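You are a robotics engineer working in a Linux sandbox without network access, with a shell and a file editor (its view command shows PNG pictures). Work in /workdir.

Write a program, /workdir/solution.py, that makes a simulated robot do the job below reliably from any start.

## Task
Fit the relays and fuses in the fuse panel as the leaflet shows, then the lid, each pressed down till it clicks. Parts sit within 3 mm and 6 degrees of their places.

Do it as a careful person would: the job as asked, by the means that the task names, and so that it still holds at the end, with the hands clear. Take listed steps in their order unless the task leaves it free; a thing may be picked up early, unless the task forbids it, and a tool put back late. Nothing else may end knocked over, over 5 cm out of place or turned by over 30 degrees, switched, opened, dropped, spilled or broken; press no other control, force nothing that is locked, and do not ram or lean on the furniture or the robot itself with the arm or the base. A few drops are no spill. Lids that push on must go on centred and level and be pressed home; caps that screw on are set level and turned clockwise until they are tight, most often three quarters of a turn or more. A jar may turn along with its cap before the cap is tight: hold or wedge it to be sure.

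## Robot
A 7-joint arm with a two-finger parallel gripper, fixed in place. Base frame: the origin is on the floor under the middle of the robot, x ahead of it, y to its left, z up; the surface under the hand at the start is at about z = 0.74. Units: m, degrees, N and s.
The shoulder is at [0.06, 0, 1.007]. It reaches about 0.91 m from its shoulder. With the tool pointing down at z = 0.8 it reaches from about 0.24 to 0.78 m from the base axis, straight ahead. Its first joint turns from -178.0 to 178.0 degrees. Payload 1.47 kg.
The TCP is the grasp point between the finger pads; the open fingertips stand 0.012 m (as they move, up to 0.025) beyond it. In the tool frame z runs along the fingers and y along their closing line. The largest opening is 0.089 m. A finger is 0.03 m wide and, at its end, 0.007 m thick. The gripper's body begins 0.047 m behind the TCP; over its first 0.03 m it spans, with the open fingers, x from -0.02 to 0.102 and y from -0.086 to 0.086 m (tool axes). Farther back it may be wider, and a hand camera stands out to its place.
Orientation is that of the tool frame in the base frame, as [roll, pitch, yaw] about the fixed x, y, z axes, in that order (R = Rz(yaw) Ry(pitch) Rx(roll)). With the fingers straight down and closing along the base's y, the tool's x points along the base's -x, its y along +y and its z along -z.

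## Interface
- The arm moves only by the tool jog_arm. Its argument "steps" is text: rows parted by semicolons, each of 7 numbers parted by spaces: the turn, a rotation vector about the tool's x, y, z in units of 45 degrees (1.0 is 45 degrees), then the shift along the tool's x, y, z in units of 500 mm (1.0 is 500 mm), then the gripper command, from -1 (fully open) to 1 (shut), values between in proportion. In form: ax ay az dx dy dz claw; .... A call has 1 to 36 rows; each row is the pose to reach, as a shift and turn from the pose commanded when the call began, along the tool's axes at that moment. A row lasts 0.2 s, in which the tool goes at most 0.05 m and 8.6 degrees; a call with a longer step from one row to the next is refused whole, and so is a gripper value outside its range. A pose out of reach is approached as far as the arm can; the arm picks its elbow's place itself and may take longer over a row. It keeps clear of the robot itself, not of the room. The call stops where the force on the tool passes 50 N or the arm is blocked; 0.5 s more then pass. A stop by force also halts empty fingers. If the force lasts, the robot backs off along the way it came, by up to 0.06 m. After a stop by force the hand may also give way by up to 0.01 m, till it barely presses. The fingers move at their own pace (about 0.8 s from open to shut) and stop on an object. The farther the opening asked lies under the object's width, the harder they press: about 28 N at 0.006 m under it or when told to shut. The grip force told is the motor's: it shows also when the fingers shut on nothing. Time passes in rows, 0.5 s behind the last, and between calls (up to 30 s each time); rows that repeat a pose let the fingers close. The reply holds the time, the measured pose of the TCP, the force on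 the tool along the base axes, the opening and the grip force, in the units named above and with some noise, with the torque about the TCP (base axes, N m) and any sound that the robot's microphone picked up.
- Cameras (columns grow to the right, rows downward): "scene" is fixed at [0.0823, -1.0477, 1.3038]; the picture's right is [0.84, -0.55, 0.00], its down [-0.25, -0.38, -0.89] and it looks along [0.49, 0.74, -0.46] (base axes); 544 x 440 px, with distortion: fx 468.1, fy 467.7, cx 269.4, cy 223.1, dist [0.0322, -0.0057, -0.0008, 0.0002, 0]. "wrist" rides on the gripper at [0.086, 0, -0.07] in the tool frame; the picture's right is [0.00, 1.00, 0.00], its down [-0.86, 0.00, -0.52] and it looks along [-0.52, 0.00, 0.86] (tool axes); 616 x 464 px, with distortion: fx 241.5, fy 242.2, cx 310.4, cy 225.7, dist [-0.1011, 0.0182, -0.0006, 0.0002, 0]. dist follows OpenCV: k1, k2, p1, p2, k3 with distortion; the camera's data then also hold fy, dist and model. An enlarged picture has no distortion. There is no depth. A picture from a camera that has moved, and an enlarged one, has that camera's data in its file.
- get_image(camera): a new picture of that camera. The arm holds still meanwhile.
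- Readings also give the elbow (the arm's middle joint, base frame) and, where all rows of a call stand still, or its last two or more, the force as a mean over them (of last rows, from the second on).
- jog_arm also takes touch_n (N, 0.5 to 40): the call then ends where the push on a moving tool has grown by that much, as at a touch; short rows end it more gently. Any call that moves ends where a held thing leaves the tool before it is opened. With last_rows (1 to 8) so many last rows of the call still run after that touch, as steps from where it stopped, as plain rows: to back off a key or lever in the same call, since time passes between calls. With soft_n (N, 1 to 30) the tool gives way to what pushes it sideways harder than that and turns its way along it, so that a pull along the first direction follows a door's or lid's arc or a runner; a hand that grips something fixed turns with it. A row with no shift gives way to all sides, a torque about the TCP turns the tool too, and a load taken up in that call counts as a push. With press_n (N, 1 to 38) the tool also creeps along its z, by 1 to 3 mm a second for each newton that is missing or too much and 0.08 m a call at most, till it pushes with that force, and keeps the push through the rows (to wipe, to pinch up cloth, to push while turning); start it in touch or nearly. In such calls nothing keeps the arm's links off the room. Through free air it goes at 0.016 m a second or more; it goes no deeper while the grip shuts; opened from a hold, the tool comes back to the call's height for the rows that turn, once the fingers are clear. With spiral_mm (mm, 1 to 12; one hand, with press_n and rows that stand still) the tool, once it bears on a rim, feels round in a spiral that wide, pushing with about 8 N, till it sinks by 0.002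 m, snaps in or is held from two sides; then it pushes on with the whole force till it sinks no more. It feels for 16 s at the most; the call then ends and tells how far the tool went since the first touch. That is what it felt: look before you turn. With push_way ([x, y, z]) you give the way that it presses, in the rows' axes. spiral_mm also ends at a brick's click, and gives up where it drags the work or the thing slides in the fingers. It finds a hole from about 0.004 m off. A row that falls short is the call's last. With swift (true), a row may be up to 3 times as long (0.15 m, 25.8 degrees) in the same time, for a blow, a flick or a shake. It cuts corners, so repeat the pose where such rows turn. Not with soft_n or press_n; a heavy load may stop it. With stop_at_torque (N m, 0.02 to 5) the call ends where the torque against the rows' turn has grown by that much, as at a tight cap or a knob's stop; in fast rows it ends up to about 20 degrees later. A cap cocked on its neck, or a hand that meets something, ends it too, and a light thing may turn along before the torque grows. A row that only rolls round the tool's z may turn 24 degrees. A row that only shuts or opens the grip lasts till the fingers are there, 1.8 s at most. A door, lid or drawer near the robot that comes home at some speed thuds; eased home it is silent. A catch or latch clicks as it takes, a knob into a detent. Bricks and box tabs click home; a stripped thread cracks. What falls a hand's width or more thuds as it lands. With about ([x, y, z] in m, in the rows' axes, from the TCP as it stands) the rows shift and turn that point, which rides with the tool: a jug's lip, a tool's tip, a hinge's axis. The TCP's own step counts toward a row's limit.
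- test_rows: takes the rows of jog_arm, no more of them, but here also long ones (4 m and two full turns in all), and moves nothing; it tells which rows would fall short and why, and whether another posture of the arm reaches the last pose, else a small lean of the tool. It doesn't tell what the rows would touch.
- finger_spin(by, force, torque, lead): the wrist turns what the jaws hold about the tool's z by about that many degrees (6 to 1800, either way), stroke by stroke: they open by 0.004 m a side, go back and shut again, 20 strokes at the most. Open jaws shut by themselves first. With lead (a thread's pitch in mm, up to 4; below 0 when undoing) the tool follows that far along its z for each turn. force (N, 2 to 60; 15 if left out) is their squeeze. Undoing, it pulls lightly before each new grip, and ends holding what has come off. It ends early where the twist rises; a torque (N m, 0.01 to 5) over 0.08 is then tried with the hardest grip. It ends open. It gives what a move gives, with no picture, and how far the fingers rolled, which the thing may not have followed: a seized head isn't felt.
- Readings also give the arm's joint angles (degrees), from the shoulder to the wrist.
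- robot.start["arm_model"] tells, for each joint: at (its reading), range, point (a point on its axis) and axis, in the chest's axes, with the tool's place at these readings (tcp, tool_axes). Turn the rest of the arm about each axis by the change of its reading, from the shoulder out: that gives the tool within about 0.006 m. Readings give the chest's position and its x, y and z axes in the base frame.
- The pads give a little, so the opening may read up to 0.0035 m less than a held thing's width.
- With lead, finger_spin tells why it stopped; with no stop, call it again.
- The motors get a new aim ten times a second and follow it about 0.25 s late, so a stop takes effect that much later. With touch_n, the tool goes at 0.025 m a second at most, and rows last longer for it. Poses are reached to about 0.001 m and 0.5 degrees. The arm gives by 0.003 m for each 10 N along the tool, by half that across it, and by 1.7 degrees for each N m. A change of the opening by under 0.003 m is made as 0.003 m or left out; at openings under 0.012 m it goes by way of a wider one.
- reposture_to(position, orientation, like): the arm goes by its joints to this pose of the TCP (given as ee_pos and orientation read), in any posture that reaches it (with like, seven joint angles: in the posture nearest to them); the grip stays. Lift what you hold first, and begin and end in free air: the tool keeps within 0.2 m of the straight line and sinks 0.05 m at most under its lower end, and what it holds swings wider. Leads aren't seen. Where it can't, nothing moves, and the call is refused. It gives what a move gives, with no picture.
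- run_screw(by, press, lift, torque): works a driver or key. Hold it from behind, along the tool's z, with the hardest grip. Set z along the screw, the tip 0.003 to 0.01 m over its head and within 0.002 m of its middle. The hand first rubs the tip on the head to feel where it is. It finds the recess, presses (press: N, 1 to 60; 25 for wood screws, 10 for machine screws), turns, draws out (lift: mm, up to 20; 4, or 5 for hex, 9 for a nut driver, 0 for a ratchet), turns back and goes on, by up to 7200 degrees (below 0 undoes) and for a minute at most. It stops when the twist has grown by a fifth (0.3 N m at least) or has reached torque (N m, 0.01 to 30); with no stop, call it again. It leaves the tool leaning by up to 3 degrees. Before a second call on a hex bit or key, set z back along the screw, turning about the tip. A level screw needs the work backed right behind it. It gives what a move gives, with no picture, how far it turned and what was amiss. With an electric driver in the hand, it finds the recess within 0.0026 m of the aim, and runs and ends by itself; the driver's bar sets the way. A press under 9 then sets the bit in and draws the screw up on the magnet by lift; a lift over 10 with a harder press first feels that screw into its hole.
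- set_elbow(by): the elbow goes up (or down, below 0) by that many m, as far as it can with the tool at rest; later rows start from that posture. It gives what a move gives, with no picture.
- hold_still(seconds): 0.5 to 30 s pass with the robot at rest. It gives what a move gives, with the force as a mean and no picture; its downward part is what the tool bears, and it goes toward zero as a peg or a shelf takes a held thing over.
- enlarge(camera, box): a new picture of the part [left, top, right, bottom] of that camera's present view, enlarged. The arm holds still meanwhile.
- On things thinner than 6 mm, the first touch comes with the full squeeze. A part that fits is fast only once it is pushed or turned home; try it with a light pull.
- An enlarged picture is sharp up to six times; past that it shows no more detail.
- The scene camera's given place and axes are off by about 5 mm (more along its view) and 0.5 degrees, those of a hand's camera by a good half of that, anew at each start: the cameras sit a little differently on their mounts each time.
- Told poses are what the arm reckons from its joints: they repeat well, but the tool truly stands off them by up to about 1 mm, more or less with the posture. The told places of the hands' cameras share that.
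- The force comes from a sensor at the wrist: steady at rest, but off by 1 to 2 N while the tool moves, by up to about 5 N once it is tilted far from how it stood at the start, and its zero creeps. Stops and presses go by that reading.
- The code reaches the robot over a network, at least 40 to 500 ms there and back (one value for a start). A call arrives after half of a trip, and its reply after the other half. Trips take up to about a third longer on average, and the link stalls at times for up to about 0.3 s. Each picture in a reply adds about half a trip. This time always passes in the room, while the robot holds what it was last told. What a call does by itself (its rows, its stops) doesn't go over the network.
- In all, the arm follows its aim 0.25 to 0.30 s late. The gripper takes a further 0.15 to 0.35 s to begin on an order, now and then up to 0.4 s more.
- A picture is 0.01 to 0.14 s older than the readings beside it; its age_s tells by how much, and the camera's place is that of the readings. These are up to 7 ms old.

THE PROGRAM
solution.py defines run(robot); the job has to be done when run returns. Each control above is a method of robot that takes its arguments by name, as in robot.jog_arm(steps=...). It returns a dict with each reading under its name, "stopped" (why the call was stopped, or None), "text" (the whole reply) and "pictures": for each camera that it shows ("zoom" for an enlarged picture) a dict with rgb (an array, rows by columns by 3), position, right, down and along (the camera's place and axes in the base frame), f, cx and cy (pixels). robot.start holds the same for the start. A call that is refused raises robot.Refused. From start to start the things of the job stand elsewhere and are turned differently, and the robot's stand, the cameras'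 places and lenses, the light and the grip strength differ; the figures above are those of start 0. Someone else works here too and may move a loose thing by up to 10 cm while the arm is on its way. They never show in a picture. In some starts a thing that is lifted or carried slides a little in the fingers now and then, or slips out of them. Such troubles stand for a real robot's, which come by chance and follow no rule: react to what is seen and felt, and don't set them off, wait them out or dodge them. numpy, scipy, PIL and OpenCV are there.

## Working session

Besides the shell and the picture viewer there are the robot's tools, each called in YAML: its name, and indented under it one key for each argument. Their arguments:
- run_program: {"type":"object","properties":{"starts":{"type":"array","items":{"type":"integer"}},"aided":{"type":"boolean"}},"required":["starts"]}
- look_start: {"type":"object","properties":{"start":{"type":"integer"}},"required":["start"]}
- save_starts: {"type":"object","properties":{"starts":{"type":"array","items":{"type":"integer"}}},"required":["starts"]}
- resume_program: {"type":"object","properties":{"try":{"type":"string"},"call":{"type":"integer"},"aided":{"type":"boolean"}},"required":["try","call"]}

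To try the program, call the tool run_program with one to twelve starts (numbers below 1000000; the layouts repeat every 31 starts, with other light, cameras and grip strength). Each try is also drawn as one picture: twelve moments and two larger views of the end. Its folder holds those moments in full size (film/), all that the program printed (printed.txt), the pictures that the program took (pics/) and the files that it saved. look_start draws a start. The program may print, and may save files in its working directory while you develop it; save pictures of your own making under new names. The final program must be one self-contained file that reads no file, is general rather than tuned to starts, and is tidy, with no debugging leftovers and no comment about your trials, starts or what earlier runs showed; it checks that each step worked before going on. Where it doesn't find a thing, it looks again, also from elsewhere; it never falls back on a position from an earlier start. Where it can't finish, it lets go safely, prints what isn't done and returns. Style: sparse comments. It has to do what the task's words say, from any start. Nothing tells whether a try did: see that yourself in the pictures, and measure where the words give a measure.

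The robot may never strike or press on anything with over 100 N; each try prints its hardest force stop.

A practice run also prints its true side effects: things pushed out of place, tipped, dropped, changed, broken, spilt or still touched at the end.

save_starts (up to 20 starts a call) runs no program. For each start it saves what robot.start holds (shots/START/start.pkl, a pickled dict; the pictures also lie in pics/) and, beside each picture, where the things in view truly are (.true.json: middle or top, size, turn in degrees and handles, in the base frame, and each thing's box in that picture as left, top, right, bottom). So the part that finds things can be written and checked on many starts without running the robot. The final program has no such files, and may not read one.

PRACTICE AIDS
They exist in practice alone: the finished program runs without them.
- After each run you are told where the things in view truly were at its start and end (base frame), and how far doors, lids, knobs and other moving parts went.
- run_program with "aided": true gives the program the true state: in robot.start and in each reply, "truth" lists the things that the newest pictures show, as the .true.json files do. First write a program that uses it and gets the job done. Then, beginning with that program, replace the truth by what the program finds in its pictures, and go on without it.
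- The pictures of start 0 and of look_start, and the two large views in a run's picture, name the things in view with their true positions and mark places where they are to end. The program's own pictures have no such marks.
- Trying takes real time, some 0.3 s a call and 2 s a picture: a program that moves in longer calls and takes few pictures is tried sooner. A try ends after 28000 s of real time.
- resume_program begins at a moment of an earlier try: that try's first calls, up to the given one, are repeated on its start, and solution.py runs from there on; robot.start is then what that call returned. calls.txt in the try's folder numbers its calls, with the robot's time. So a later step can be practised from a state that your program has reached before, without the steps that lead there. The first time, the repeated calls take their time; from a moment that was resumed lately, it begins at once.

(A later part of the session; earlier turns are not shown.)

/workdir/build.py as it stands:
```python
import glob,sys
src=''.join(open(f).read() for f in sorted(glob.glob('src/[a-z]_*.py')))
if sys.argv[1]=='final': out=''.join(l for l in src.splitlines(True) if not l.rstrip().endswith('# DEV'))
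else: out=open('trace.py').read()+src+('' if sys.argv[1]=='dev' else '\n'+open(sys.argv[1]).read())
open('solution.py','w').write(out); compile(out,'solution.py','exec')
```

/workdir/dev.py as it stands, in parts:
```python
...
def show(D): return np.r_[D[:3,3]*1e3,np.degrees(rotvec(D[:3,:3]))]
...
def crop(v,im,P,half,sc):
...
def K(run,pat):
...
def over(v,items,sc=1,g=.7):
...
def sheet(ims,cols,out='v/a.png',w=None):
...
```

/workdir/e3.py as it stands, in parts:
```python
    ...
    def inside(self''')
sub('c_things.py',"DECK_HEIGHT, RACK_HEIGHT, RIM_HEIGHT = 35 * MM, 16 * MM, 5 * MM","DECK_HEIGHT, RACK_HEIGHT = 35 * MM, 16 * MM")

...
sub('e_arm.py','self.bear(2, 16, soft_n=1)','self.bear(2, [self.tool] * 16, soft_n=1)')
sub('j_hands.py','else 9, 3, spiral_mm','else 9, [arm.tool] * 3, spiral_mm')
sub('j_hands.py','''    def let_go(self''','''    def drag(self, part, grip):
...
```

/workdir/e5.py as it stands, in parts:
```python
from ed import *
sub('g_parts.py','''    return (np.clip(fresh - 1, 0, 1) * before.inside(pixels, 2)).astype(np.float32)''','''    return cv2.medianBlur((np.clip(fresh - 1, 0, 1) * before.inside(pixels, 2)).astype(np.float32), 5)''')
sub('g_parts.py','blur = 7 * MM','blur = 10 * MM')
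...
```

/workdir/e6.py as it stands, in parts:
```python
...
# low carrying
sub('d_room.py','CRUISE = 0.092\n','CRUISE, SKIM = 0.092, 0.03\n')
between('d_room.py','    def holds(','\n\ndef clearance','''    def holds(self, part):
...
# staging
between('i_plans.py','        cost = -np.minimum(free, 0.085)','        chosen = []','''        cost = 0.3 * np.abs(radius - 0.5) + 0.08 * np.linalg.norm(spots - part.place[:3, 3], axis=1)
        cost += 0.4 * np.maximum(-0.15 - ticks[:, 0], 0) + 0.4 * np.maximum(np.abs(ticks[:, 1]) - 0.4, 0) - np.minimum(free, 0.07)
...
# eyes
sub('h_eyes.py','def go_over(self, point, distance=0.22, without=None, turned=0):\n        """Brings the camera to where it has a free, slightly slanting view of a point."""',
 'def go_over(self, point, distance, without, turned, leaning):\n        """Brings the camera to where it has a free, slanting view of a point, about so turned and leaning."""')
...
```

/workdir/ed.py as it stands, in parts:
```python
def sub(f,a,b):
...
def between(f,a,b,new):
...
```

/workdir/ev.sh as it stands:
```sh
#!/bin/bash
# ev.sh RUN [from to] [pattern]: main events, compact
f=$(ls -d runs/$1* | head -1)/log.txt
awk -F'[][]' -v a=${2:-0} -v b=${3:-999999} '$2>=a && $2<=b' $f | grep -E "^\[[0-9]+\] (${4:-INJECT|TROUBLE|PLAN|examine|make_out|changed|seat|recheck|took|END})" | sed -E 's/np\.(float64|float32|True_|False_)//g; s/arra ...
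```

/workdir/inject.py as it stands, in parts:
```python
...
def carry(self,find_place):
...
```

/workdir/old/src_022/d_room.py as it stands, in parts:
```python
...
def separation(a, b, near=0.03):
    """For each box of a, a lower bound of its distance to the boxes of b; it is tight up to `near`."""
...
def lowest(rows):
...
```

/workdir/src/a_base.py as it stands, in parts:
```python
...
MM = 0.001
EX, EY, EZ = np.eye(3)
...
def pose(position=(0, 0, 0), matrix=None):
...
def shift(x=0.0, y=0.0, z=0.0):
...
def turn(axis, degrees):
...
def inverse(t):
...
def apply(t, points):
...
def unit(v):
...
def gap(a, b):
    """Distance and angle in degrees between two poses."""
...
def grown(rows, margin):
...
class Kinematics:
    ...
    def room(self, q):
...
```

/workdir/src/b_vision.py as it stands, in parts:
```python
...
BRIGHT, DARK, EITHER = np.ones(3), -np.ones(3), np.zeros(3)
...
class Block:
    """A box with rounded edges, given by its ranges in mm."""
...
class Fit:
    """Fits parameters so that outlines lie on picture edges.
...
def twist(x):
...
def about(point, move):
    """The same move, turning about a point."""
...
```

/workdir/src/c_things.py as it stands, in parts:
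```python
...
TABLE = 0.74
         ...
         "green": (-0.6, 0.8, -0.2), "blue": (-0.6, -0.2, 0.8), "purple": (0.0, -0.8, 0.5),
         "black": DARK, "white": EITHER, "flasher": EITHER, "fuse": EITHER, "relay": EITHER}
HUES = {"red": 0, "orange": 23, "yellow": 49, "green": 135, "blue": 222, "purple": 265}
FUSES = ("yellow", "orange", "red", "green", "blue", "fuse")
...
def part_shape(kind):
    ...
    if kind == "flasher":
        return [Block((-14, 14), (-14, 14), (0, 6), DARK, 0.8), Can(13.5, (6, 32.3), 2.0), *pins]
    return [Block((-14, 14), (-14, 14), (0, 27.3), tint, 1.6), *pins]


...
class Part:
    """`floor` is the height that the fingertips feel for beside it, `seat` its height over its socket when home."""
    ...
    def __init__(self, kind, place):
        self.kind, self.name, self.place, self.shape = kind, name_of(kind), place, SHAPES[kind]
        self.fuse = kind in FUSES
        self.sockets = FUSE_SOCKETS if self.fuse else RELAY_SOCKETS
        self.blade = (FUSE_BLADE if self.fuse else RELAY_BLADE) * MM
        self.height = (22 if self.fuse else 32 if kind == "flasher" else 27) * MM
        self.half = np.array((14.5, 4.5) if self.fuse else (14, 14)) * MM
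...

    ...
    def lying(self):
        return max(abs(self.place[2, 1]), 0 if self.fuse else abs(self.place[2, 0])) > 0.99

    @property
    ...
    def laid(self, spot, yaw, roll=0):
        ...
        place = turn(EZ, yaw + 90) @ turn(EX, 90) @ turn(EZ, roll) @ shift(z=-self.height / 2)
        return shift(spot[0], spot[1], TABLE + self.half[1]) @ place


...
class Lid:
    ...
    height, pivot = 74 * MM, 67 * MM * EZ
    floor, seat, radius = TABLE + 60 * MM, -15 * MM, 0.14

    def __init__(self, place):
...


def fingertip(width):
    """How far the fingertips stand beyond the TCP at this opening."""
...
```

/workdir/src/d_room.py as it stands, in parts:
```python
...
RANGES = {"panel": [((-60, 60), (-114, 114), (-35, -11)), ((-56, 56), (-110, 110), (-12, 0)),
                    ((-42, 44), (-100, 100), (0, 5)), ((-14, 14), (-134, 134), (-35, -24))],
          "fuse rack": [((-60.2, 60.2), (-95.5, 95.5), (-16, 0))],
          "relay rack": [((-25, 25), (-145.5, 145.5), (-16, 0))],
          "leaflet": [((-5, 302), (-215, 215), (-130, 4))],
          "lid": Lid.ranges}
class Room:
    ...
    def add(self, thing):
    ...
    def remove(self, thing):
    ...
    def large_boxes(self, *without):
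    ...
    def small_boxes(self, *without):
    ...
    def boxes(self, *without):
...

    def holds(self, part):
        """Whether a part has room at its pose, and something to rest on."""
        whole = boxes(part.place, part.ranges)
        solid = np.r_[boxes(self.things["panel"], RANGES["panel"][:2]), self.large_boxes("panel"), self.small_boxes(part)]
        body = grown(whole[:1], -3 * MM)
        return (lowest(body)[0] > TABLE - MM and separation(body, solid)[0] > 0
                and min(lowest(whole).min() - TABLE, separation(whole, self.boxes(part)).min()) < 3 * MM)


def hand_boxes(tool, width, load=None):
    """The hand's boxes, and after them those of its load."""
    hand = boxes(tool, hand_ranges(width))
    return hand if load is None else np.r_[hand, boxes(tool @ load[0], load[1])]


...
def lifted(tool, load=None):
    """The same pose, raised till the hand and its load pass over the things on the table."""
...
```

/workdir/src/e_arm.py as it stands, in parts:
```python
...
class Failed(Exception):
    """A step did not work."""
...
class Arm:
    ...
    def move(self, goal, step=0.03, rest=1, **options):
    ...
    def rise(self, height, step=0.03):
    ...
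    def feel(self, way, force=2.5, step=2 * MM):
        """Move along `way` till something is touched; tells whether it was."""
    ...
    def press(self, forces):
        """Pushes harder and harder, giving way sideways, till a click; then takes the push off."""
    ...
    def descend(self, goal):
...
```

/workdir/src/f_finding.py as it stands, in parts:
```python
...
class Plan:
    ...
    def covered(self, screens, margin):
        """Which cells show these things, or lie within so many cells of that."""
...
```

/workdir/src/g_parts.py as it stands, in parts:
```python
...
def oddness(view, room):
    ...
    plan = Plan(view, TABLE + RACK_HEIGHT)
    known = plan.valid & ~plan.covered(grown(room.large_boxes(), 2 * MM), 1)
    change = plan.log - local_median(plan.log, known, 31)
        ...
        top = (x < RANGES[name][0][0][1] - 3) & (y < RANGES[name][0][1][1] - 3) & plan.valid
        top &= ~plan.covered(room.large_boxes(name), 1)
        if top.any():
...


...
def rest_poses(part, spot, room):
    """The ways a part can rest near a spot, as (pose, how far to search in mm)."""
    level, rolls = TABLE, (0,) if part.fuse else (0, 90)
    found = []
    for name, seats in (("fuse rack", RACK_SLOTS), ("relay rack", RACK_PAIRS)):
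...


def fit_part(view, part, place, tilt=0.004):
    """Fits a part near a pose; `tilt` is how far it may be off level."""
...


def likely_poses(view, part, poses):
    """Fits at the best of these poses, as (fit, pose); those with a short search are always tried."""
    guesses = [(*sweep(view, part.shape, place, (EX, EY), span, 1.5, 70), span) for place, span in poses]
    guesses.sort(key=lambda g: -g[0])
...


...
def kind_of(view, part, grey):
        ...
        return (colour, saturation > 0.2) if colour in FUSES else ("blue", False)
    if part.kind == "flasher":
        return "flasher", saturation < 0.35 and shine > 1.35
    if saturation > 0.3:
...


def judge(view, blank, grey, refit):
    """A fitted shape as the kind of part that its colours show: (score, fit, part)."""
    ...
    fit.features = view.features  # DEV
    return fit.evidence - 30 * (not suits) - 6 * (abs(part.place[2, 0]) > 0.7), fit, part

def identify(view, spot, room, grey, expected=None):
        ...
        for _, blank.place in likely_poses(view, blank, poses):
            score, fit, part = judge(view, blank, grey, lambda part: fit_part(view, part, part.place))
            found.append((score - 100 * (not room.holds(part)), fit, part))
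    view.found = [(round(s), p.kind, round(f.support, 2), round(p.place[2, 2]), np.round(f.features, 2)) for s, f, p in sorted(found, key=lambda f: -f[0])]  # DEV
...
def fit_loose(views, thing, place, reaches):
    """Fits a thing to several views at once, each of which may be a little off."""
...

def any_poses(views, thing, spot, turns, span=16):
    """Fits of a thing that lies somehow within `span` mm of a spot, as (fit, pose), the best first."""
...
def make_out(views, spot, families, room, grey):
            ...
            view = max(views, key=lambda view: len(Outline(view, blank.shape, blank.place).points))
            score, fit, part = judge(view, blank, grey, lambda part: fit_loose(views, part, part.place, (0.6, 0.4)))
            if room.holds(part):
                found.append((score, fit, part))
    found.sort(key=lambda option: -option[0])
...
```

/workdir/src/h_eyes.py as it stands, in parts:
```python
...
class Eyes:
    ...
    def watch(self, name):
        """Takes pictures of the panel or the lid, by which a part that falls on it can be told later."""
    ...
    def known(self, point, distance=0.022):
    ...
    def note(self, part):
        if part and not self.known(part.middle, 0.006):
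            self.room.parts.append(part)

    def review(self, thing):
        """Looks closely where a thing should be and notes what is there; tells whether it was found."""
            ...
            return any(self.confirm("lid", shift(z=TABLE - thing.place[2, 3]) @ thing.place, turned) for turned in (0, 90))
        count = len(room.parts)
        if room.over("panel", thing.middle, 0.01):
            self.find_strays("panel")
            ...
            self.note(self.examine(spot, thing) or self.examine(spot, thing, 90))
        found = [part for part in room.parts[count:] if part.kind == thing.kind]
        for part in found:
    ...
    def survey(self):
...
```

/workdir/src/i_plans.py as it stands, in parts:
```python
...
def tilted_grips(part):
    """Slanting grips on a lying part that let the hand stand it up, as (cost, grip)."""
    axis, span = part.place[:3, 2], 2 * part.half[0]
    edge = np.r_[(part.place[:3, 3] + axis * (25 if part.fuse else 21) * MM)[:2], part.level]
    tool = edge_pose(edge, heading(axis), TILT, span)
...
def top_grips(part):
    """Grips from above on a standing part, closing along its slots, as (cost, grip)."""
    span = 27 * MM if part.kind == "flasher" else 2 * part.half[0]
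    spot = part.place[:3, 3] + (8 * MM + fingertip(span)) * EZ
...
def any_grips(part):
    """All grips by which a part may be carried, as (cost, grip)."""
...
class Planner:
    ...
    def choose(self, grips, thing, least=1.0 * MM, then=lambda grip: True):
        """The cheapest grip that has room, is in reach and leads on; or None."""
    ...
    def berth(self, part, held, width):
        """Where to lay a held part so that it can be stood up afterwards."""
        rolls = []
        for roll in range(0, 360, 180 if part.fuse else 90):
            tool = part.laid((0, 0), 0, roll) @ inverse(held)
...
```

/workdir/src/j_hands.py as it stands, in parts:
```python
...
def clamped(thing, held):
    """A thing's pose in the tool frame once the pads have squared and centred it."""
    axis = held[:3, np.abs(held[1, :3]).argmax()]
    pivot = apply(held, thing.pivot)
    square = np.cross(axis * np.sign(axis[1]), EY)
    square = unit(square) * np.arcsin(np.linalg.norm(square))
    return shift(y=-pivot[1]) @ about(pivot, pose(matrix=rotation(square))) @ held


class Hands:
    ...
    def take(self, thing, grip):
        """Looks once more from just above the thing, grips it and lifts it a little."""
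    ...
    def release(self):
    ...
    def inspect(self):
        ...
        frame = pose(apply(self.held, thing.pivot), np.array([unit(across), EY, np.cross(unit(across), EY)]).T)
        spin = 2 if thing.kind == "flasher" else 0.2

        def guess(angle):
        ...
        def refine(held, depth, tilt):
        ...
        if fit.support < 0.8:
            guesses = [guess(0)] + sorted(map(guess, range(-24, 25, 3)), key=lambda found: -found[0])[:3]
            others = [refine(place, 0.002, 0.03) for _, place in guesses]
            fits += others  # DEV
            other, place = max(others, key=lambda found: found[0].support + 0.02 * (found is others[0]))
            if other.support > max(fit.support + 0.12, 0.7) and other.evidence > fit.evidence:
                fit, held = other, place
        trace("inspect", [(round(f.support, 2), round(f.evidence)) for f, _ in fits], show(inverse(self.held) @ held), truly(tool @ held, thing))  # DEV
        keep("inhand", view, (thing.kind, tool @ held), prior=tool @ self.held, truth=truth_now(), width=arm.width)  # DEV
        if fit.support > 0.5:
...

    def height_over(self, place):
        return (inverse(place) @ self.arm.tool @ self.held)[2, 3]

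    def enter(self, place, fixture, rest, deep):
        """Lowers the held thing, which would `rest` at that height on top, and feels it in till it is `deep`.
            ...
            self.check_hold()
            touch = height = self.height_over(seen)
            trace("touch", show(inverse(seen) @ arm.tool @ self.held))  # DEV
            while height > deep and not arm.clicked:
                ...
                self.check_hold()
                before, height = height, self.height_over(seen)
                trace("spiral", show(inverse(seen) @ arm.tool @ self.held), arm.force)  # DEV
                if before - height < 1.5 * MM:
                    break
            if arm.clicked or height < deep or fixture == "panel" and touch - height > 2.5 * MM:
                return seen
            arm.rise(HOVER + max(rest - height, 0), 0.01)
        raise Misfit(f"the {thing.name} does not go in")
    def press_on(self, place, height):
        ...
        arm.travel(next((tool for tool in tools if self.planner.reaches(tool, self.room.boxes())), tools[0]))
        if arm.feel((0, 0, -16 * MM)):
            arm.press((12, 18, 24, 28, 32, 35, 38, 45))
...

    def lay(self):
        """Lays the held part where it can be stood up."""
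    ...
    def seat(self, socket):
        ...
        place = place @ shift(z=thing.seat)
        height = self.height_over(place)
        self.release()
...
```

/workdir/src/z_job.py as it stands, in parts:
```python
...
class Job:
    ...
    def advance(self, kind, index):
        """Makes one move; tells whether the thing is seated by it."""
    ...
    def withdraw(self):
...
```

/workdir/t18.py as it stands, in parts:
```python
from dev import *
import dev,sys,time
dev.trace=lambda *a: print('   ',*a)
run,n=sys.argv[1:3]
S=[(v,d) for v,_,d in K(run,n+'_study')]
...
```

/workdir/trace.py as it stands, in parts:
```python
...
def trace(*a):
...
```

View /workdir/v/a.png

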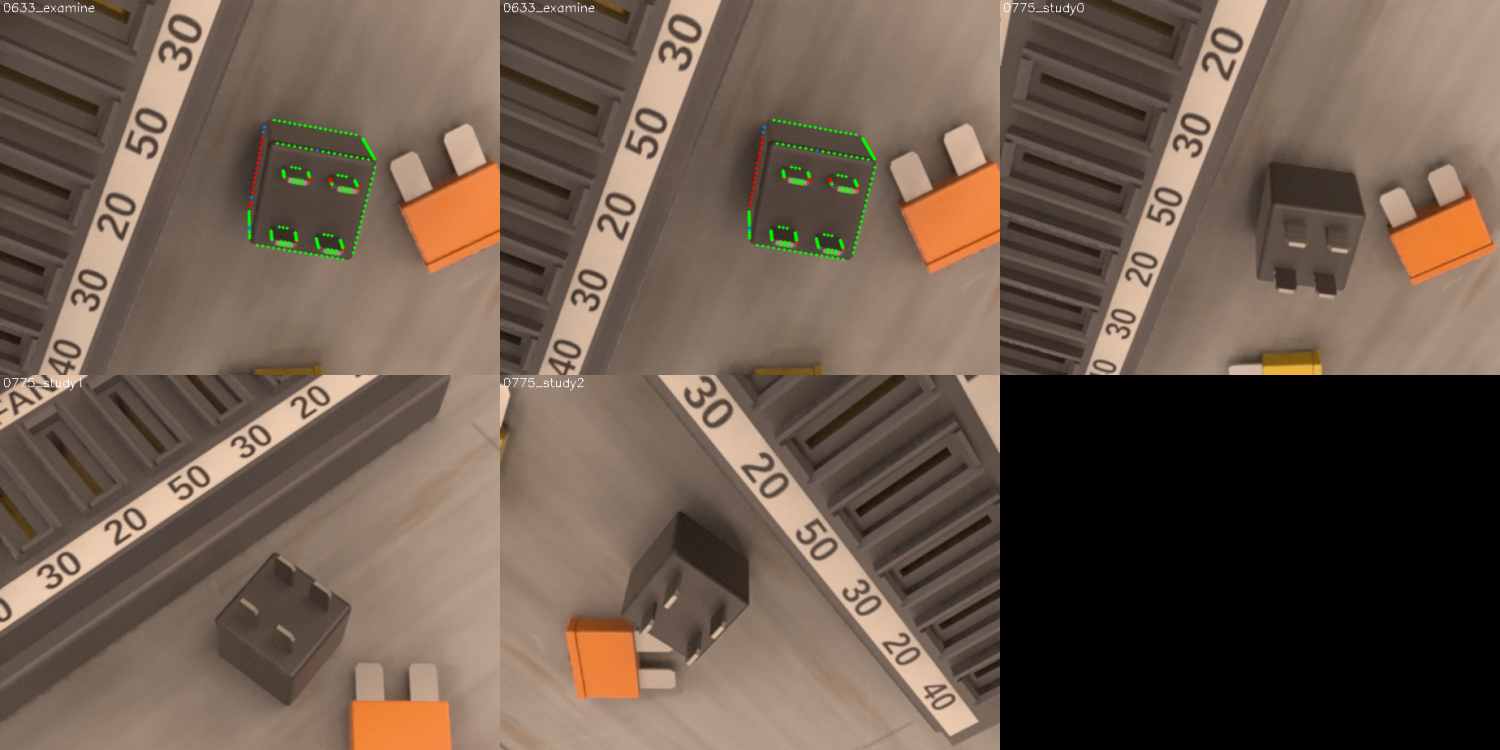

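```bash
cd /workdir && for r in 026 025_start4 025_start6; do W=400 ./ev.sh $r 0 9999 'make_out' | grep -v '\[\] \[\]' | sed -E 's/make_out \[[^]]*\] //; s/\)\), \(.*\)\)\] \(\(\([^T]*T/ T/; s/[()]//g' | cut -c1-110; done
```

```text
[151] [23, 'black', 0.48, 1.0 TRUE black [ 1.1 0.4 -0.2] tilt 0 vs 2'
[157] [-2, 'black', 0.49, 1.0 TRUE black [ 1.1 0.3 -0.4] tilt 0 vs 2'
[307] [-91, 'purple', 0.19, 0.95 TRUE purple [159 422 -3.4] tilt 90 vs 19'
[318] [-51, 'white', 0.22, 0.94 TRUE white [218 -56 -9.5] tilt 90 vs 19'
[326] [24, 'black', 0.48, 1.0 TRUE black [ 1. 0.1 -0.1] tilt 0 vs 2'
[534] [-42, 'white', 0.26, 0.9 TRUE yellow [36 -8.1 -9.9] tilt 90 vs 25'
[686] [-49, 'black', 0.22, 0.78 TRUE black [-48 170 25] tilt 0 vs 39'
[775] [17, 'black', 0.44, -0.96 TRUE black [-1.9 3.5 -3.5] tilt 180 vs 164'
[784] [-46, 'black', 0.21, 0.88 TRUE purple [128 396 5.3] tilt 90 vs 28'
[891] [-8, 'black', 0.37, 0.97 TRUE black [-4.7 -1.5 10] tilt 180 vs 13'
[981] [189, 'black', 0.77, -0.03 TRUE black [ 1.3 -0.1 -0.4] tilt 90 vs 92'
[1087] [-48, 'flasher', 0.27, 0.49 TRUE flashe [ -6.6 14 -64] tilt 92 vs 61'
[1089] [-76, 'flasher', 0.14, 0.86 TRUE flashe [-21 35 -65] tilt 92 vs 30'
[1125] [191, 'flasher', 0.79, -0.03 TRUE flashe [ 1.7 0.3 -0. ] tilt 92 vs 92'
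[1148] [189, 'flasher', 0.8, -0.04 TRUE flashe [ 1. -0.1 -0.1] tilt 92 vs 92'
[1172] [195, 'flasher', 0.81, -0.04 TRUE flashe [ 1. -0.2 -0. ] tilt 92 vs 92'
[1195] [189, 'flasher', 0.8, -0.04 TRUE flashe [1.3 0.6 0.1] tilt 92 vs 92'
[1218] [187, 'flasher', 0.8, -0.04 TRUE flashe [1.8 0.4 0. ] tilt 92 vs 92'
[1241] [193, 'flasher', 0.81, -0.04 TRUE flashe [1.9 0.3 0. ] tilt 92 vs 92'
[1364] [213, 'purple', 0.85, -0.01 TRUE purple [ 1.2 0.2 -0.4] tilt 90 vs 91'
[1489] [198, 'white', 0.89, 0.0 TRUE white [ 1.8 -0.1 -0.7] tilt 90 vs 90'
[1606] [116, 'yellow', 0.85, 0.0 TRUE yellow [ 1. 0.1 -1.5] tilt 90 vs 90'
[1634] [-10, 'orange', 0.48, -0.13 TRUE yellow [-19 -8.2 0.5] tilt 90 vs 97'
[1760] [-36, 'yellow', 0.28, 0.45 TRUE yellow [ -9.8 1. -11] tilt 102 vs 63'
[1762] [-60, 'yellow', 0.19, 0.36 TRUE yellow [-20 -13 -11] tilt 102 vs 69'
[1770] [-10, 'yellow', 0.37, 0.13 TRUE yellow [-5.3 3.8 -3.6] tilt 102 vs 82'
[1808] [202, 'yellow', 0.93, -0.22 TRUE yellow [ 1.4 0.6 -0.7] tilt 102 vs 103'
[1945] [152, 'yellow', 0.85, 0.01 TRUE yellow [ 1.4 0.4 -0.4] tilt 89 vs 89'
[1965] [68, 'yellow', 0.66, -0.01 TRUE yellow [ 1.2 -0. -0.9] tilt 90 vs 90'
[2023] [177, 'yellow', 0.95, 0.0 TRUE yellow [ 1.7 -0.2 -0.8] tilt 90 vs 90'
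[2132] [177, 'yellow', 0.95, -0.0 TRUE yellow [ 0.7 -0.1 -0.7] tilt 90 vs 90'
[2345] [-89, 'blue', 0.1, 0.9 TRUE orange [-33 0.2 -16 ] tilt 90 vs 26'
[2393] [179, 'yellow', 0.95, -0.0 TRUE yellow [ 0.7 0.3 -0.8] tilt 90 vs 90'
[130] [25, 'flasher', 0.46, 0.12 TRUE orange [ 18 103 -107] tilt 90 vs 83'
[137] [-59, 'black', 0.13, 0.91 TRUE green [-180 83 -31] tilt 90 vs 25'
[146] [-37, 'white', 0.25, 0.97 TRUE green [-162 70 -20] tilt 90 vs 15'
[146] [-49, 'white', 0.14, 0.9 TRUE green [-163 73 -73] tilt 90 vs 26'
[155] [-22, 'black', 0.31, 0.95 TRUE green [-172 42 -78] tilt 90 vs 18'
[155] [-53, 'white', 0.16, 0.8 TRUE green [-156 88 -43] tilt 90 vs 37'
[164] [-1, 'white', 0.39, 0.9 TRUE green [-134 63 -57] tilt 90 vs 26'
[172] [-58, 'white', 0.16, 0.81 TRUE panel [ -15 -131 -41] tilt 0 vs 36'
[180] [-51, 'black', 0.2, 0.93 TRUE panel [ -15 -119 -63] tilt 0 vs 21'
[210] [49, 'white', 0.56, 0.79 TRUE orange [ 26 96 -96] tilt 90 vs 38'
[314] [33, 'flasher', 0.47, -0.32 TRUE orange [ 11 108 -107] tilt 90 vs 108'
[328] [50, 'white', 0.51, -0.26 TRUE orange [ 19 109 -90] tilt 90 vs 105'
[342] [45, 'flasher', 0.5, 0.03 TRUE orange [ 21 112 -95] tilt 90 vs 88'
[362] [64, 'white', 0.54, -0.25 TRUE orange [ 19 109 -92 ] tilt 90 vs 104'
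[390] [38, 'flasher', 0.48, -0.26 TRUE orange [ 11 105 -106] tilt 90 vs 105'
[571] [-41, 'white', 0.28, 0.75 TRUE flashe [ -7.8 -30 -89 ] tilt 92 vs 42'
[578] [-38, 'flasher', 0.26, 0.31 TRUE green [-21 48 -62] tilt 90 vs 72'
[586] [-36, 'flasher', 0.39, -0.29 TRUE green [-43 20 -80] tilt 90 vs 107'
[586] [-34, 'flasher', 0.27, -0.01 TRUE green [-20 50 -59] tilt 90 vs 90'
[593] [-53, 'flasher', 0.3, 0.01 TRUE green [-38 40 -57] tilt 90 vs 89'
[601] [-27, 'flasher', 0.41, 0.84 TRUE flashe [-39 23 -45] tilt 92 vs 33'
[609] [-85, 'flasher', 0.24, -0.31 TRUE flashe [-54 15 -69] tilt 92 vs 108'
[609] [-45, 'flasher', 0.31, -0.82 TRUE flashe [-40 10 -39] tilt 92 vs 145'
[618] [-59, 'flasher', 0.29, 0.96 TRUE flashe [-44 4.1 -28] tilt 92 vs 17'
[618] [-104, 'flasher', 0.12, 0.87 TRUE panel [ -20 -132 -36] tilt 0 vs 30'
[627] [-74, 'flasher', 0.25, 0.97 TRUE panel [ -12 -118 -67] tilt 0 vs 14'
[656] [242, 'flasher', 0.93, -0.04 TRUE flashe [ 0.1 -0.6 -0.5] tilt 92 vs 93'
[770] [124, 'purple', 0.7, 0.01 TRUE purple [-0.3 -0.2 -0.1] tilt 89 vs 90'
[914] [35, 'white', 0.48, -0.85 TRUE white [ 7.8 -4.2 -60] tilt 4 vs 148'
[929] [25, 'white', 0.45, -0.78 TRUE white [ 7.7 -3.2 -54] tilt 4 vs 141'
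[944] [26, 'flasher', 0.46, -0.05 TRUE white [ 14 4.8 -74] tilt 4 vs 93'
[972] [31, 'white', 0.48, -0.99 TRUE white [ 9.6 12 -79] tilt 4 vs 170'
[987] [38, 'white', 0.48, -0.82 TRUE white [ 7.7 -2.9 -56] tilt 4 vs 145'
[999] [35, 'flasher', 0.47, -0.4 TRUE white [ 16 -1.4 -71] tilt 4 vs 113'
[1008] [32, 'white', 0.47, -0.8 TRUE white [ 7.8 -3.5 -56 ] tilt 4 vs 143'
[199] [64, 'flasher', 0.52, 0.16 TRUE black [-117 11 -98] tilt 90 vs 81'
[206] [3, 'black', 0.41, 0.14 TRUE black [-35 -7. -45] tilt 90 vs 82'
[215] [-31, 'white', 0.33, 0.14 TRUE black [-59 2.9 -46] tilt 90 vs 82'
[215] [-19, 'white', 0.33, 0.83 TRUE black [-39 2.8 -52] tilt 90 vs 34'
[222] [-10, 'white', 0.39, -0.28 TRUE black [-61 16 -53] tilt 90 vs 106'
[222] [-36, 'white', 0.28, 0.68 TRUE black [-36 -30 -54] tilt 90 vs 47'
[229] [-23, 'white', 0.36, -0.24 TRUE black [-66 -37 -64] tilt 90 vs 104'
[384] [41, 'flasher', 0.5, -0.95 TRUE black [ 17 30 -87] tilt 2 vs 161'
[393] [-43, 'flasher', 0.26, 0.98 TRUE black [ 17 121 -28] tilt 0 vs 12'
[403] [-9, 'flasher', 0.37, 0.94 TRUE black [ 23 124 2.4] tilt 0 vs 20'
[403] [-37, 'flasher', 0.27, 0.99 TRUE black [ 16 121 -29] tilt 0 vs 7'
[412] [-13, 'flasher', 0.37, 0.11 TRUE black [ 33 101 -47] tilt 0 vs 84'
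[412] [-56, 'flasher', 0.28, 0.8 TRUE white [-138 59 -15] tilt 90 vs 37'
[420] [-10, 'flasher', 0.36, 0.86 TRUE black [ 37 126 5.6] tilt 0 vs 31'
[427] [-78, 'flasher', 0.2, 0.9 TRUE panel [ 32 -79 -50] tilt 0 vs 26'
[436] [-39, 'flasher', 0.25, 0.98 TRUE panel [ 49 -101 -43] tilt 0 vs 12'
[436] [-51, 'flasher', 0.23, 0.96 TRUE panel [ 41 -118 -45] tilt 0 vs 17'
[445] [-75, 'flasher', 0.24, 0.97 TRUE panel [ 37 -112 -61] tilt 0 vs 13'
[578] [-2, 'white', 0.39, 0.93 TRUE red fi [ -4.2 10 -37] tilt 90 vs 22'
[587] [-38, 'white', 0.32, 0.04 TRUE red fi [ -8. 23 -41] tilt 90 vs 88'
[587] [14, 'black', 0.45, -0.11 TRUE red fi [ -5.1 5.7 -14] tilt 90 vs 96'
[595] [13, 'white', 0.45, 0.88 TRUE red fi [-1.4 0.8 -8.4] tilt 90 vs 28'
[611] [-37, 'white', 0.23, 0.79 TRUE panel [ 37 -108 -48] tilt 0 vs 38'
[620] [-22, 'white', 0.31, 0.99 TRUE panel [ 50 -100 -49] tilt 0 vs 9'
[697] [-5, 'white', 0.37, 0.97 TRUE red fi [ -9.7 8.1 -32] tilt 90 vs 14'
[706] [-19, 'black', 0.35, -0.06 TRUE red fi [-23 36 -46] tilt 90 vs 94'
[706] [-34, 'white', 0.22, 0.83 TRUE red fi [ -7.6 31 -69] tilt 90 vs 33'
[714] [48, 'white', 0.51, -0.23 TRUE black [ 71 7. -46] tilt 2 vs 103'
[722] [1, 'white', 0.4, 0.98 TRUE panel [ 40 -115 -52] tilt 0 vs 11'
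[730] [-15, 'white', 0.34, 0.94 TRUE panel [ 47 -117 -43] tilt 0 vs 21'
[730] [-36, 'white', 0.24, 0.82 TRUE panel [ 43 -104 -35] tilt 0 vs 35'
[739] [-34, 'white', 0.26, 0.98 TRUE panel [ 50 -103 -43] tilt 0 vs 13'
[812] [-44, 'white', 0.31, 0.07 TRUE yellow [ 373 -215 -8.6] tilt 90 vs 86'
[821] [50, 'white', 0.56, 0.76 TRUE panel [ 31 321 21] tilt 0 vs 41'
[849] [76, 'white', 0.67, 0.86 TRUE panel [ 40 316 -1.4] tilt 0 vs 31'
[925] [65, 'white', 0.63, 0.85 TRUE panel [ 41 315 -5. ] tilt 0 vs 32'
[969] [-15, 'white', 0.35, 0.93 TRUE white [278 278 -7.2] tilt 90 vs 21'
[984] [-26, 'white', 0.34, 0.39 TRUE red fi [ -8.4 16 -34] tilt 90 vs 67'
[992] [-27, 'white', 0.35, -0.32] 228, 0.01, 1.00, 1.04, 'TRUE red fi [-15 29 -45] tilt 90 vs 109'
[1000] [-7, 'white', 0.38, 0.93 TRUE panel [ 38 -115 -55] tilt 0 vs 22'
[1008] [-21, 'white', 0.32, 0.93 TRUE panel [ 47 -121 -43] tilt 0 vs 22'
[1008] [-32, 'white', 0.29, 0.98 TRUE panel [ 42 -103 -46] tilt 0 vs 12'
[1017] [-24, 'white', 0.3, 0.97 TRUE panel [ 52 -103 -48] tilt 0 vs 13'
[1054] [69, 'white', 0.67, 0.92 TRUE panel [ 33 315 -14] tilt 0 vs 23'
[1141] [64, 'white', 0.66, 0.94 TRUE panel [ 34 315 -23] tilt 0 vs 19'
[1209] [65, 'white', 0.65, 0.9 TRUE panel [ 33 318 7.4] tilt 0 vs 26'
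[1265] [-2, 'white', 0.39, 0.98 TRUE red fi [ -0.6 9.7 -18] tilt 90 vs 12'
[1274] [-74, 'black', 0.25, 0.08] 228, 0.06, 0.63, 1.02, 'TRUE red fi [ 0.1 10 -35] tilt 90 vs 85'
[1281] [-29, 'white', 0.3, 0.96 TRUE panel [ 41 -111 -48] tilt 0 vs 16'
[1290] [-21, 'white', 0.32, 0.98 TRUE panel [ 50 -106 -47] tilt 0 vs 13'
[1364] [-59, 'white', 0.26, -0.95 TRUE yellow [ 375 -218 -32 ] tilt 90 vs 162'
[1399] [68, 'white', 0.64, 0.88 TRUE panel [ 38 317 -3.7] tilt 0 vs 29'
[1473] [78, 'white', 0.68, 0.86 TRUE panel [ 40 315 -7.9] tilt 0 vs 31'
[1530] [11, 'white', 0.44, 0.44] 217, 0.02, 1.12, 1.09, 'TRUE red fi [ -0. 13 -31] tilt 90 vs 64'
[1537] [-34, 'white', 0.34, -0.44 TRUE red fi [-13 34 -52] tilt 90 vs 116'
[1544] [-32, 'white', 0.25, 0.9 TRUE panel [ 34 -98 -53] tilt 0 vs 26'
[1553] [-21, 'white', 0.32, 0.98 TRUE panel [ 51 -104 -47] tilt 0 vs 11'
[1598] [67, 'white', 0.66, 0.93 TRUE panel [ 34 315 -16] tilt 0 vs 22'
[1651] [-51, 'white', 0.24, 0.71 TRUE yellow [ 381 -233 -7.3] tilt 90 vs 44'
[1660] [6, 'white', 0.43, -0.12] 231, 0.03, 1.17, 1.06, 'TRUE panel [ 30 314 22] tilt 0 vs 97'
[1689] [69, 'white', 0.54, 0.11 TRUE panel [ 31 307 -52] tilt 0 vs 84'
[1761] [64, 'white', 0.53, 0.1 TRUE panel [ 32 307 -47] tilt 0 vs 84'
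[1815] [-11, 'black', 0.34, 0.84 TRUE red fi [ -2.5 27 -37] tilt 90 vs 33'
[1823] [-27, 'white', 0.33, 0.07] 243, 0.01, 1.05, 1.05, 'TRUE red fi [ 0.7 10 -38] tilt 90 vs 86'
[1823] [-26, 'black', 0.3, 0.83 TRUE red fi [ -9.5 36 -52] tilt 90 vs 34'
[1830] [37, 'white', 0.48, -0.18 TRUE black [ 70 3.6 -39] tilt 2 vs 100'
[1838] [1, 'white', 0.4, 0.97 TRUE panel [ 41 -117 -51] tilt 0 vs 14'
[1846] [-19, 'white', 0.32, 0.99 TRUE panel [ 47 -115 -49] tilt 0 vs 8'
[1846] [-24, 'white', 0.31, 0.95 TRUE panel [ 41 -102 -48] tilt 0 vs 18'
[1855] [-34, 'white', 0.26, 0.98 TRUE panel [ 50 -103 -42] tilt 0 vs 12'
[1893] [73, 'white', 0.69, 0.95 TRUE panel [ 34 315 -24] tilt 0 vs 19'
[1982] [67, 'white', 0.65, 0.86 TRUE panel [ 36 313 -45] tilt 0 vs 31'
[2060] [74, 'white', 0.66, 0.84 TRUE panel [ 29 310 -68] tilt 0 vs 33'
```

```bash
cd /workdir && cat > t21.py <<'E'
from dev import *
ims=[]
for n in ('0151','0157'):
    S=K('026',n+'_study'); views=[v for v,_,_ in S]; T=S[0][1][0][1]
    for kind in ('black','relay'):
        f,p=fit_loose(views,Part(kind,T),T,(1,.6,.4)); print(n,kind,round(f.support,2),round(f.evidence),show(p),[round(fit_part(v,Part(kind,p),p)[0].support,2) for v in views])
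    for v in views:
        sc=2.5 if n=='0151' else 1.1
        ims.append(crop(v,over(v,[('relay',p)],sc,.55),apply(p,(0,0,.012)),200,sc))
sheet(ims,3)
E
python3 t21.py
```

```text
Traceback (most recent call last):
  File "/workdir/t21.py", line 4, in <module>
    S=K('026',n+'_study'); views=[v for v,_,_ in S]; T=S[0][1][0][1]
                                                       ~~~~~~~^^^
IndexError: tuple index out of range
```

View /workdir/v/a.png

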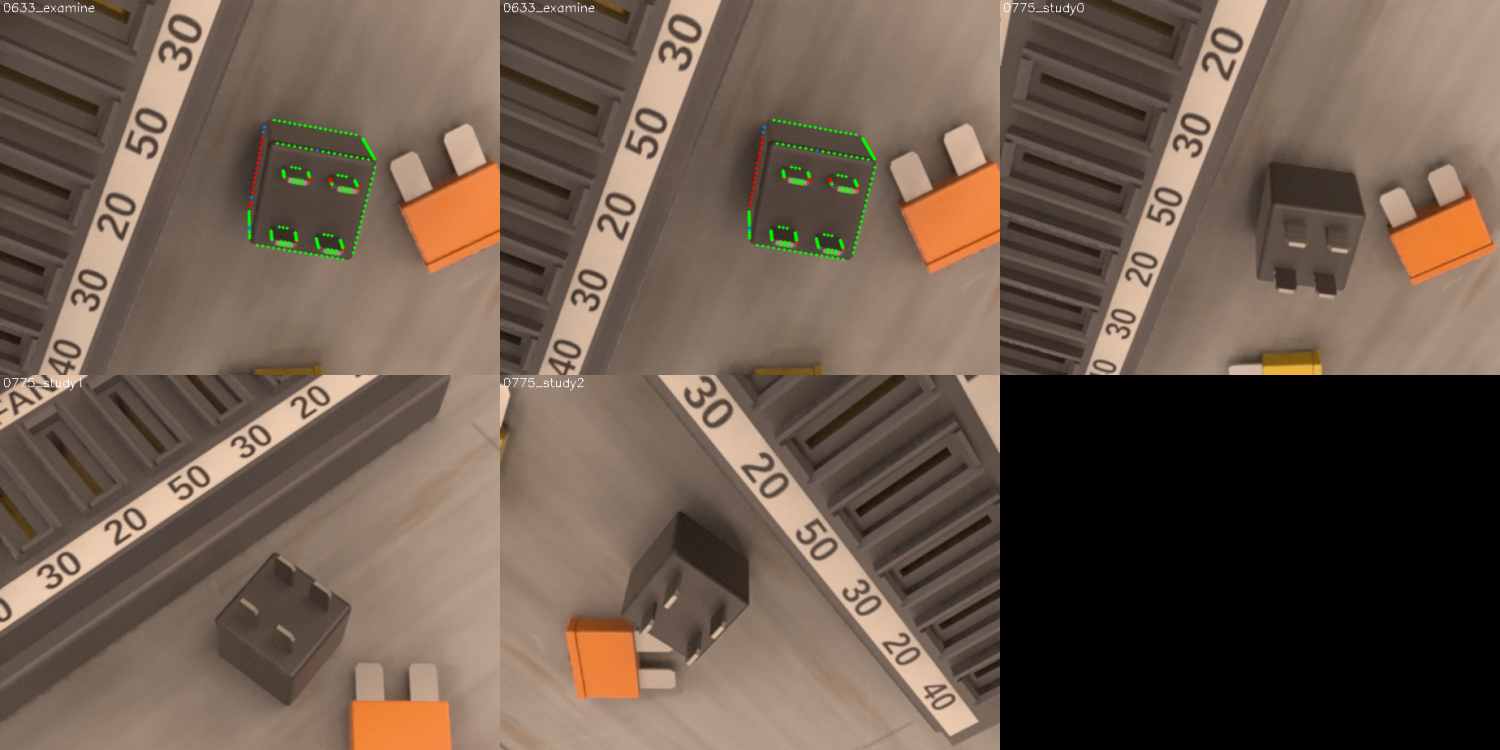

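```bash
cd /workdir && sed -i 's/T=S\[0\]\[1\]\[0\]\[1\]/T=K("026","0157_study")[0][1][0][1]/' t21.py && python3 t21.py
```

```text
Traceback (most recent call last):
  File "/workdir/t21.py", line 4, in <module>
    S=K('026',n+'_study'); views=[v for v,_,_ in S]; T=K("026","0157_study")[0][1][0][1]
                                                       ~~~~~~~~~~~~~~~~~~~~~~~~~~~^^^
IndexError: tuple index out of range
```

```bash
cd /workdir && sed -i 's/T=K("026","0157_study")\[0\]\[1\]\[0\]\[1\]/T=globals().get("T",None); T=T if T is not None else any_poses(views,Part("relay",None),np.array([.578,-.061,.803]),stances(110,range(0,180,20)))[0][1]/' t21.py && python3 t21.py
```

```text
0151 black 0.47 22 [579.11 -62.49 785.19  -0.38  -1.73   1.47] [np.float64(0.5), np.float64(0.44), np.float64(0.49)]
0151 relay 0.74 105 [578.71 -62.06 785.03   0.64  -0.77   1.1 ] [np.float64(0.79), np.float64(0.69), np.float64(0.79)]
0157 black 0.48 26 [579.1  -62.26 785.33  -0.36  -1.66   1.31] [np.float64(0.48), np.float64(0.45), np.float64(0.52)]
0157 relay 0.77 112 [578.73 -62.09 785.41  -0.52  -0.63   1.43] [np.float64(0.75), np.float64(0.73), np.float64(0.79)]
```

```bash
cd /workdir && cat > t22.py <<'E'
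from dev import *
R=[]
for run in ('022','024','026'):
  for pat in ('recheck','inhand'):
    for v,items,d in K(run,pat):
        if items[0][0]!='black': continue
        T=items[0][1]; a,pa=fit_part(v,Part('black',T),T); b,pb=fit_part(v,Part('relay',T),T)
        R.append((pat=='inhand',a.support,b.support,*gap(pa,pb)))
R=np.array(R); R[:,3]*=1e3
for k in (0,1): r=R[R[:,0]==k][:,1:]; print(len(r),np.percentile(r,[0,10,50,90,100],axis=0))
E
python3 t22.py
```

```text
41 [[0.77 0.77 0.   0.  ]
 [0.91 0.93 0.   0.  ]
 [0.99 0.99 0.   0.  ]
 [0.99 0.99 0.   0.  ]
 [1.   1.   0.4  0.22]]
61 [[0.75 0.75 0.   0.  ]
 [0.79 0.85 0.   0.  ]
 [0.91 0.93 0.04 0.  ]
 [0.96 0.99 0.45 0.  ]
 [0.99 1.   0.93 0.  ]]
```

```bash
cd /workdir && cp -r src old/src_026 && cat > e7.py <<'E'
from ed import *
sub('c_things.py','"black": DARK, "white"','"black": EITHER, "white"')
sub('c_things.py','Block((-14, 14), (-14, 14), (0, 6), DARK, 0.8)','Block((-14, 14), (-14, 14), (0, 6), radius=0.8)')
sub('c_things.py','''        self.fuse = kind in FUSES
''','''        self.fuse, self.round = kind in FUSES, kind == "flasher"
''')
sub('c_things.py','''(22 if self.fuse else 32 if kind == "flasher" else 27)''','''(22 if self.fuse else 32 if self.round else 27)''')
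sub('c_things.py','''    floor, seat, radius = TABLE + 60 * MM, -15 * MM, 0.14
''','''    floor, seat, radius, round = TABLE + 60 * MM, -15 * MM, 0.14, False
''')
sub('c_things.py','''        return max(abs(self.place[2, 1]), 0 if self.fuse else abs(self.place[2, 0])) > 0.99
''','''        return np.linalg.norm(self.place[2, :2], 2 if self.round else np.inf) > 0.99
''')
sub('c_things.py','''TABLE + self.half[1]) @ place''','''TABLE + self.half[int(roll % 180 != 90)]) @ place''')
# room
between('d_room.py','    def holds(self, part):','\n\ndef hand_boxes','''    def holds(self, part):
        """Whether a part has room at its pose among the fixed things, and something to rest on."""
        whole = boxes(part.place, part.ranges)
        solid = np.r_[boxes(self.things["panel"], RANGES["panel"][:2]), self.large_boxes("panel"),
                      self.small_boxes(*self.parts)]
        body = grown(whole[:1], -4 * MM)
        return (lowest(body)[0] > TABLE - 1.5 * MM and separation(grown(whole[:1], -3 * MM), solid)[0] > 0
                and min(lowest(whole).min() - TABLE, separation(whole, self.boxes(part)).min()) < 3 * MM)

    def displaced(self, part):
        """The loose parts that cannot be where they were, if this one is at its pose."""
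        body = grown(boxes(part.place, part.ranges[:1]), -3 * MM)
        return [other for other in self.parts if separation(body, boxes(other.place, other.ranges))[0] < 0]
''')
sub('g_parts.py','''plan.covered(grown(room.large_boxes(), 2 * MM), 1)''','''plan.covered(grown(room.boxes(), 2 * MM), 1)''')
sub('g_parts.py','''plan.covered(room.large_boxes(name), 1)''','''plan.covered(room.boxes(name), 1)''')
sub('g_parts.py','''    level, rolls = TABLE, (0,) if part.fuse else (0, 90)
''','''    level, rolls = TABLE, range(0, 180, 30 if part.round else 90)
''')
between('g_parts.py','def fit_part(','\n\ndef likely_poses','''def fit_part(view, part, place):
    """Fits a resting part near a pose; a round one may have rolled."""
    middle = apply(place, part.pivot)

    def moved(x):
        return about(middle, twist(x)) @ place @ turn(EZ, x[6])

    fit = Fit(lambda x: [(view, part.shape, moved(x))], (0.002, 0.002, 0.0004, 0.004, 0.004, 0.08, 8 if part.round else 0.01),
              (2.0, 1.3, 0.8, 0.5, 0.4))
    return fit, moved(fit.x)
''')
sub('g_parts.py','''    if part.kind == "flasher":
        return "flasher"''','''    if part.round:
        return "flasher"''')
sub('g_parts.py','''def judge(view, blank, grey, refit):''','''def judge(view, blank, room, grey, refit):''')
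sub('g_parts.py','''    return fit.evidence - 30 * (not suits) - 6 * (abs(part.place[2, 0]) > 0.7), fit, part''',
'''    doubts = 30 * (not suits) + 20 * bool(room.displaced(part)) + 6 * (abs(part.place[2, 0]) > 0.7)
    return fit.evidence - doubts - 1000 * (not room.holds(part)), fit, part''')
sub('g_parts.py','''            score, fit, part = judge(view, blank, grey, lambda part: fit_part(view, part, part.place))
            found.append((score - 100 * (not room.holds(part)), fit, part))''','''            found.append(judge(view, blank, room, grey, lambda part: fit_part(view, part, part.place)))''')
sub('g_parts.py','''            score, fit, part = judge(view, blank, grey, lambda part: fit_loose(views, part, part.place, (0.6, 0.4)))
            if room.holds(part):
                found.append((score, fit, part))''','''            found.append(judge(view, blank, room, grey, lambda part: fit_loose(views, part, part.place, (0.6, 0.4))))''')
sub('h_eyes.py','''        if part and not self.known(part.middle, 0.006):
            self.room.parts.append(part)''','''        if part and not self.known(part.middle, 0.006):
            for other in self.room.displaced(part):
                self.room.remove(other)
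            self.room.add(part)''')
sub('h_eyes.py','''        count = len(room.parts)
''','''        before = list(room.parts)
''')
sub('h_eyes.py','''[part for part in room.parts[count:] if part.kind == thing.kind]''','''[part for part in room.parts if part not in before and part.kind == thing.kind]''')
sub('i_plans.py','''    axis, span = part.place[:3, 2], 2 * part.half[0]
''','''    axis, span = part.place[:3, 2], 2 * part.half[int(abs(part.place[2, 0]) > 0.7)]
''')
sub('i_plans.py','''27 * MM if part.kind == "flasher" else''','''27 * MM if part.round else''')
sub('i_plans.py','''range(0, 360, 180 if part.fuse else 90)''','''range(0, 360, 10 if part.round else 90)''')
between('j_hands.py','    axis = held[:3, np.abs(held[1, :3]).argmax()]','    return shift(y=-pivot[1])','''    axis = held[:3, np.abs(held[1, :3]).argmax()]
    if thing.round and abs(held[1, 2]) < 0.6:
        axis = unit(held[:3, :2] @ held[1, :2])
    pivot = apply(held, thing.pivot)
    square = np.cross(axis * np.sign(axis[1]), EY)
    square = unit(square) * np.arcsin(np.linalg.norm(square))
''')
sub('j_hands.py','''2 if thing.kind == "flasher" else 0.2''','''3 if thing.round else 0.2''')
between('j_hands.py','''            guesses = [guess(0)] +''','''        trace("inspect"''','''            guesses = [guess(0)] + sorted(map(guess, range(-24, 25, 3)), key=lambda found: -found[0])[:3]
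            others = [refine(place, 0.002, 0.03) for _, place in guesses]
            fits += others  # DEV
            gains = [other.evidence - fit.evidence - 0.3 * gap(place, held)[1] for other, place in others]
            other, place = others[np.argmax(gains)]
            if other.support > max(fit.support + 0.12, 0.7) and max(gains) > 3:
                fit, held = other, place
''')
sub('j_hands.py','''            touch = height = self.height_over(seen)
''','''            touch = height = self.offset(seen)[2]
''')
sub('j_hands.py','''                before, height = height, self.height_over(seen)
''','''                before, height = height, self.offset(seen)[2]
''')
sub('j_hands.py','''                if before - height < 1.5 * MM:
                    break
            if arm.clicked or height < deep or fixture == "panel" and touch - height > 2.5 * MM:
                return seen
''','''                if before - height < 1.5 * MM or self.astray(seen):
                    break
            sunk = height < deep or fixture == "panel" and touch - height > 2.5 * MM
            if arm.clicked or sunk and not self.astray(seen):
                return seen
''')
between('j_hands.py','    def height_over(self, place):','    def enter(','''    def offset(self, place):
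        return (inverse(place) @ self.arm.tool @ self.held)[:3, 3]

    def astray(self, place):
        return np.linalg.norm(self.offset(place)[:2]) > 6 * MM

''')
sub('j_hands.py','height = self.height_over(place)','height = self.offset(place)[2]')
between('j_hands.py','''        if arm.feel((0, 0, -16 * MM)):''','''    def lay(self)''','''        there = arm.feel((0, 0, -17 * MM))
        if there:
            arm.press((12, 18, 24, 28, 32, 35, 38, 45))
        top = arm.tool[2, 3] - fingertip(0) - place[2, 3]
        trace("pressed on", (top - height) * 1e3, arm.force)  # DEV
        arm.rise(8 * MM, 4 * MM)
        arm.move(arm.lifted(arm.tool), 0.015, rest=0)
        if not there or top < height - 4 * MM:
            raise Failed("there is nothing to press on")
        return top

''')
E
python3 e7.py && python3 build.py dev && python3 lint.py | head; python3 t18.py 026 0157 | cut -c1-200;  python3 t18.py 026 0775 | cut -c1-200
```

```text
undefined set()
attrs {'__dict__'}
unused ['__getattr__', 'unsnap']
    make_out [548.07 -61.89 772.  ] [(-991, 'black', np.float64(0.46), np.float64(0.99)), (-999, 'black', np.float64(0.41), np.float64(0.97)), (-1007, 'black', np.float64(0.35), np.float64(0.22))] ((n
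7.675847053527832 None
    make_out [531. -75. 756.] [(23, 'black', np.float64(0.46), np.float64(-0.97)), (3, 'black', np.float64(0.41), np.float64(0.97)), (-995, 'black', np.float64(0.42), np.float64(-0.26))] ((np.float32(
8.472231388092041 None
```

```bash
cd /workdir && nproc && sed -i 's/def any_poses(views, thing, spot, turns, span=16)/def any_poses(views, thing, spot, turns, span=22)/' src/g_parts.py && python3 t18.py 026 0775 | cut -c1-200; cat > h1.py <<'E'
def run(robot):
    robot=counted(robot); job=Job(robot); job.eyes.survey(); room,pl,hands,arm=job.room,job.planner,job.hands,job.arm
    get=lambda k:[p for p in room.parts if p.kind==k][0]
    job.advance('red',5)
    part=get('red')
    grips=[g for g in any_grips(part) if g[1].span<0.01]
    grip=pl.choose(grips,part,then=lambda g: pl.berth(part,inverse(g.tool)@part.place,g.widest) is not None)
    hands.take(part,grip); hands.lay(); trace("REVIEW",job.eyes.review(part))
    job.fit('red',5); job.eyes.watch('panel')
    while not get('flasher').upright: job.advance('flasher',4)
    part=get('flasher'); g=pl.choose(top_grips(part),part); hands.take(part,g)
    place=hands.carry(pl.anywhere)
    arm.descend(shift(z=.02)@place@inverse(hands.held)); arm.move(arm.tool@turn(EZ,0)@turn(EY,-40)@turn(EX,20))
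    hands.release(); trace("REVIEW",job.eyes.review(part))
    job.fit('flasher',4); job.withdraw()
E
python3 build.py h1.py
```

```text
2
    make_out [531. -75. 756.] [(207, 'black', np.float64(0.9), np.float64(-1.0)), (207, 'black', np.float64(0.9), np.float64(-1.0)), (206, 'black', np.float64(0.9), np.float64(-1.0))] ((np.float32(26.
13.850995063781738 ('black', array([ 509.47,  -69.73,  767.38, -178.76,  -20.68,   -0.05]))
```

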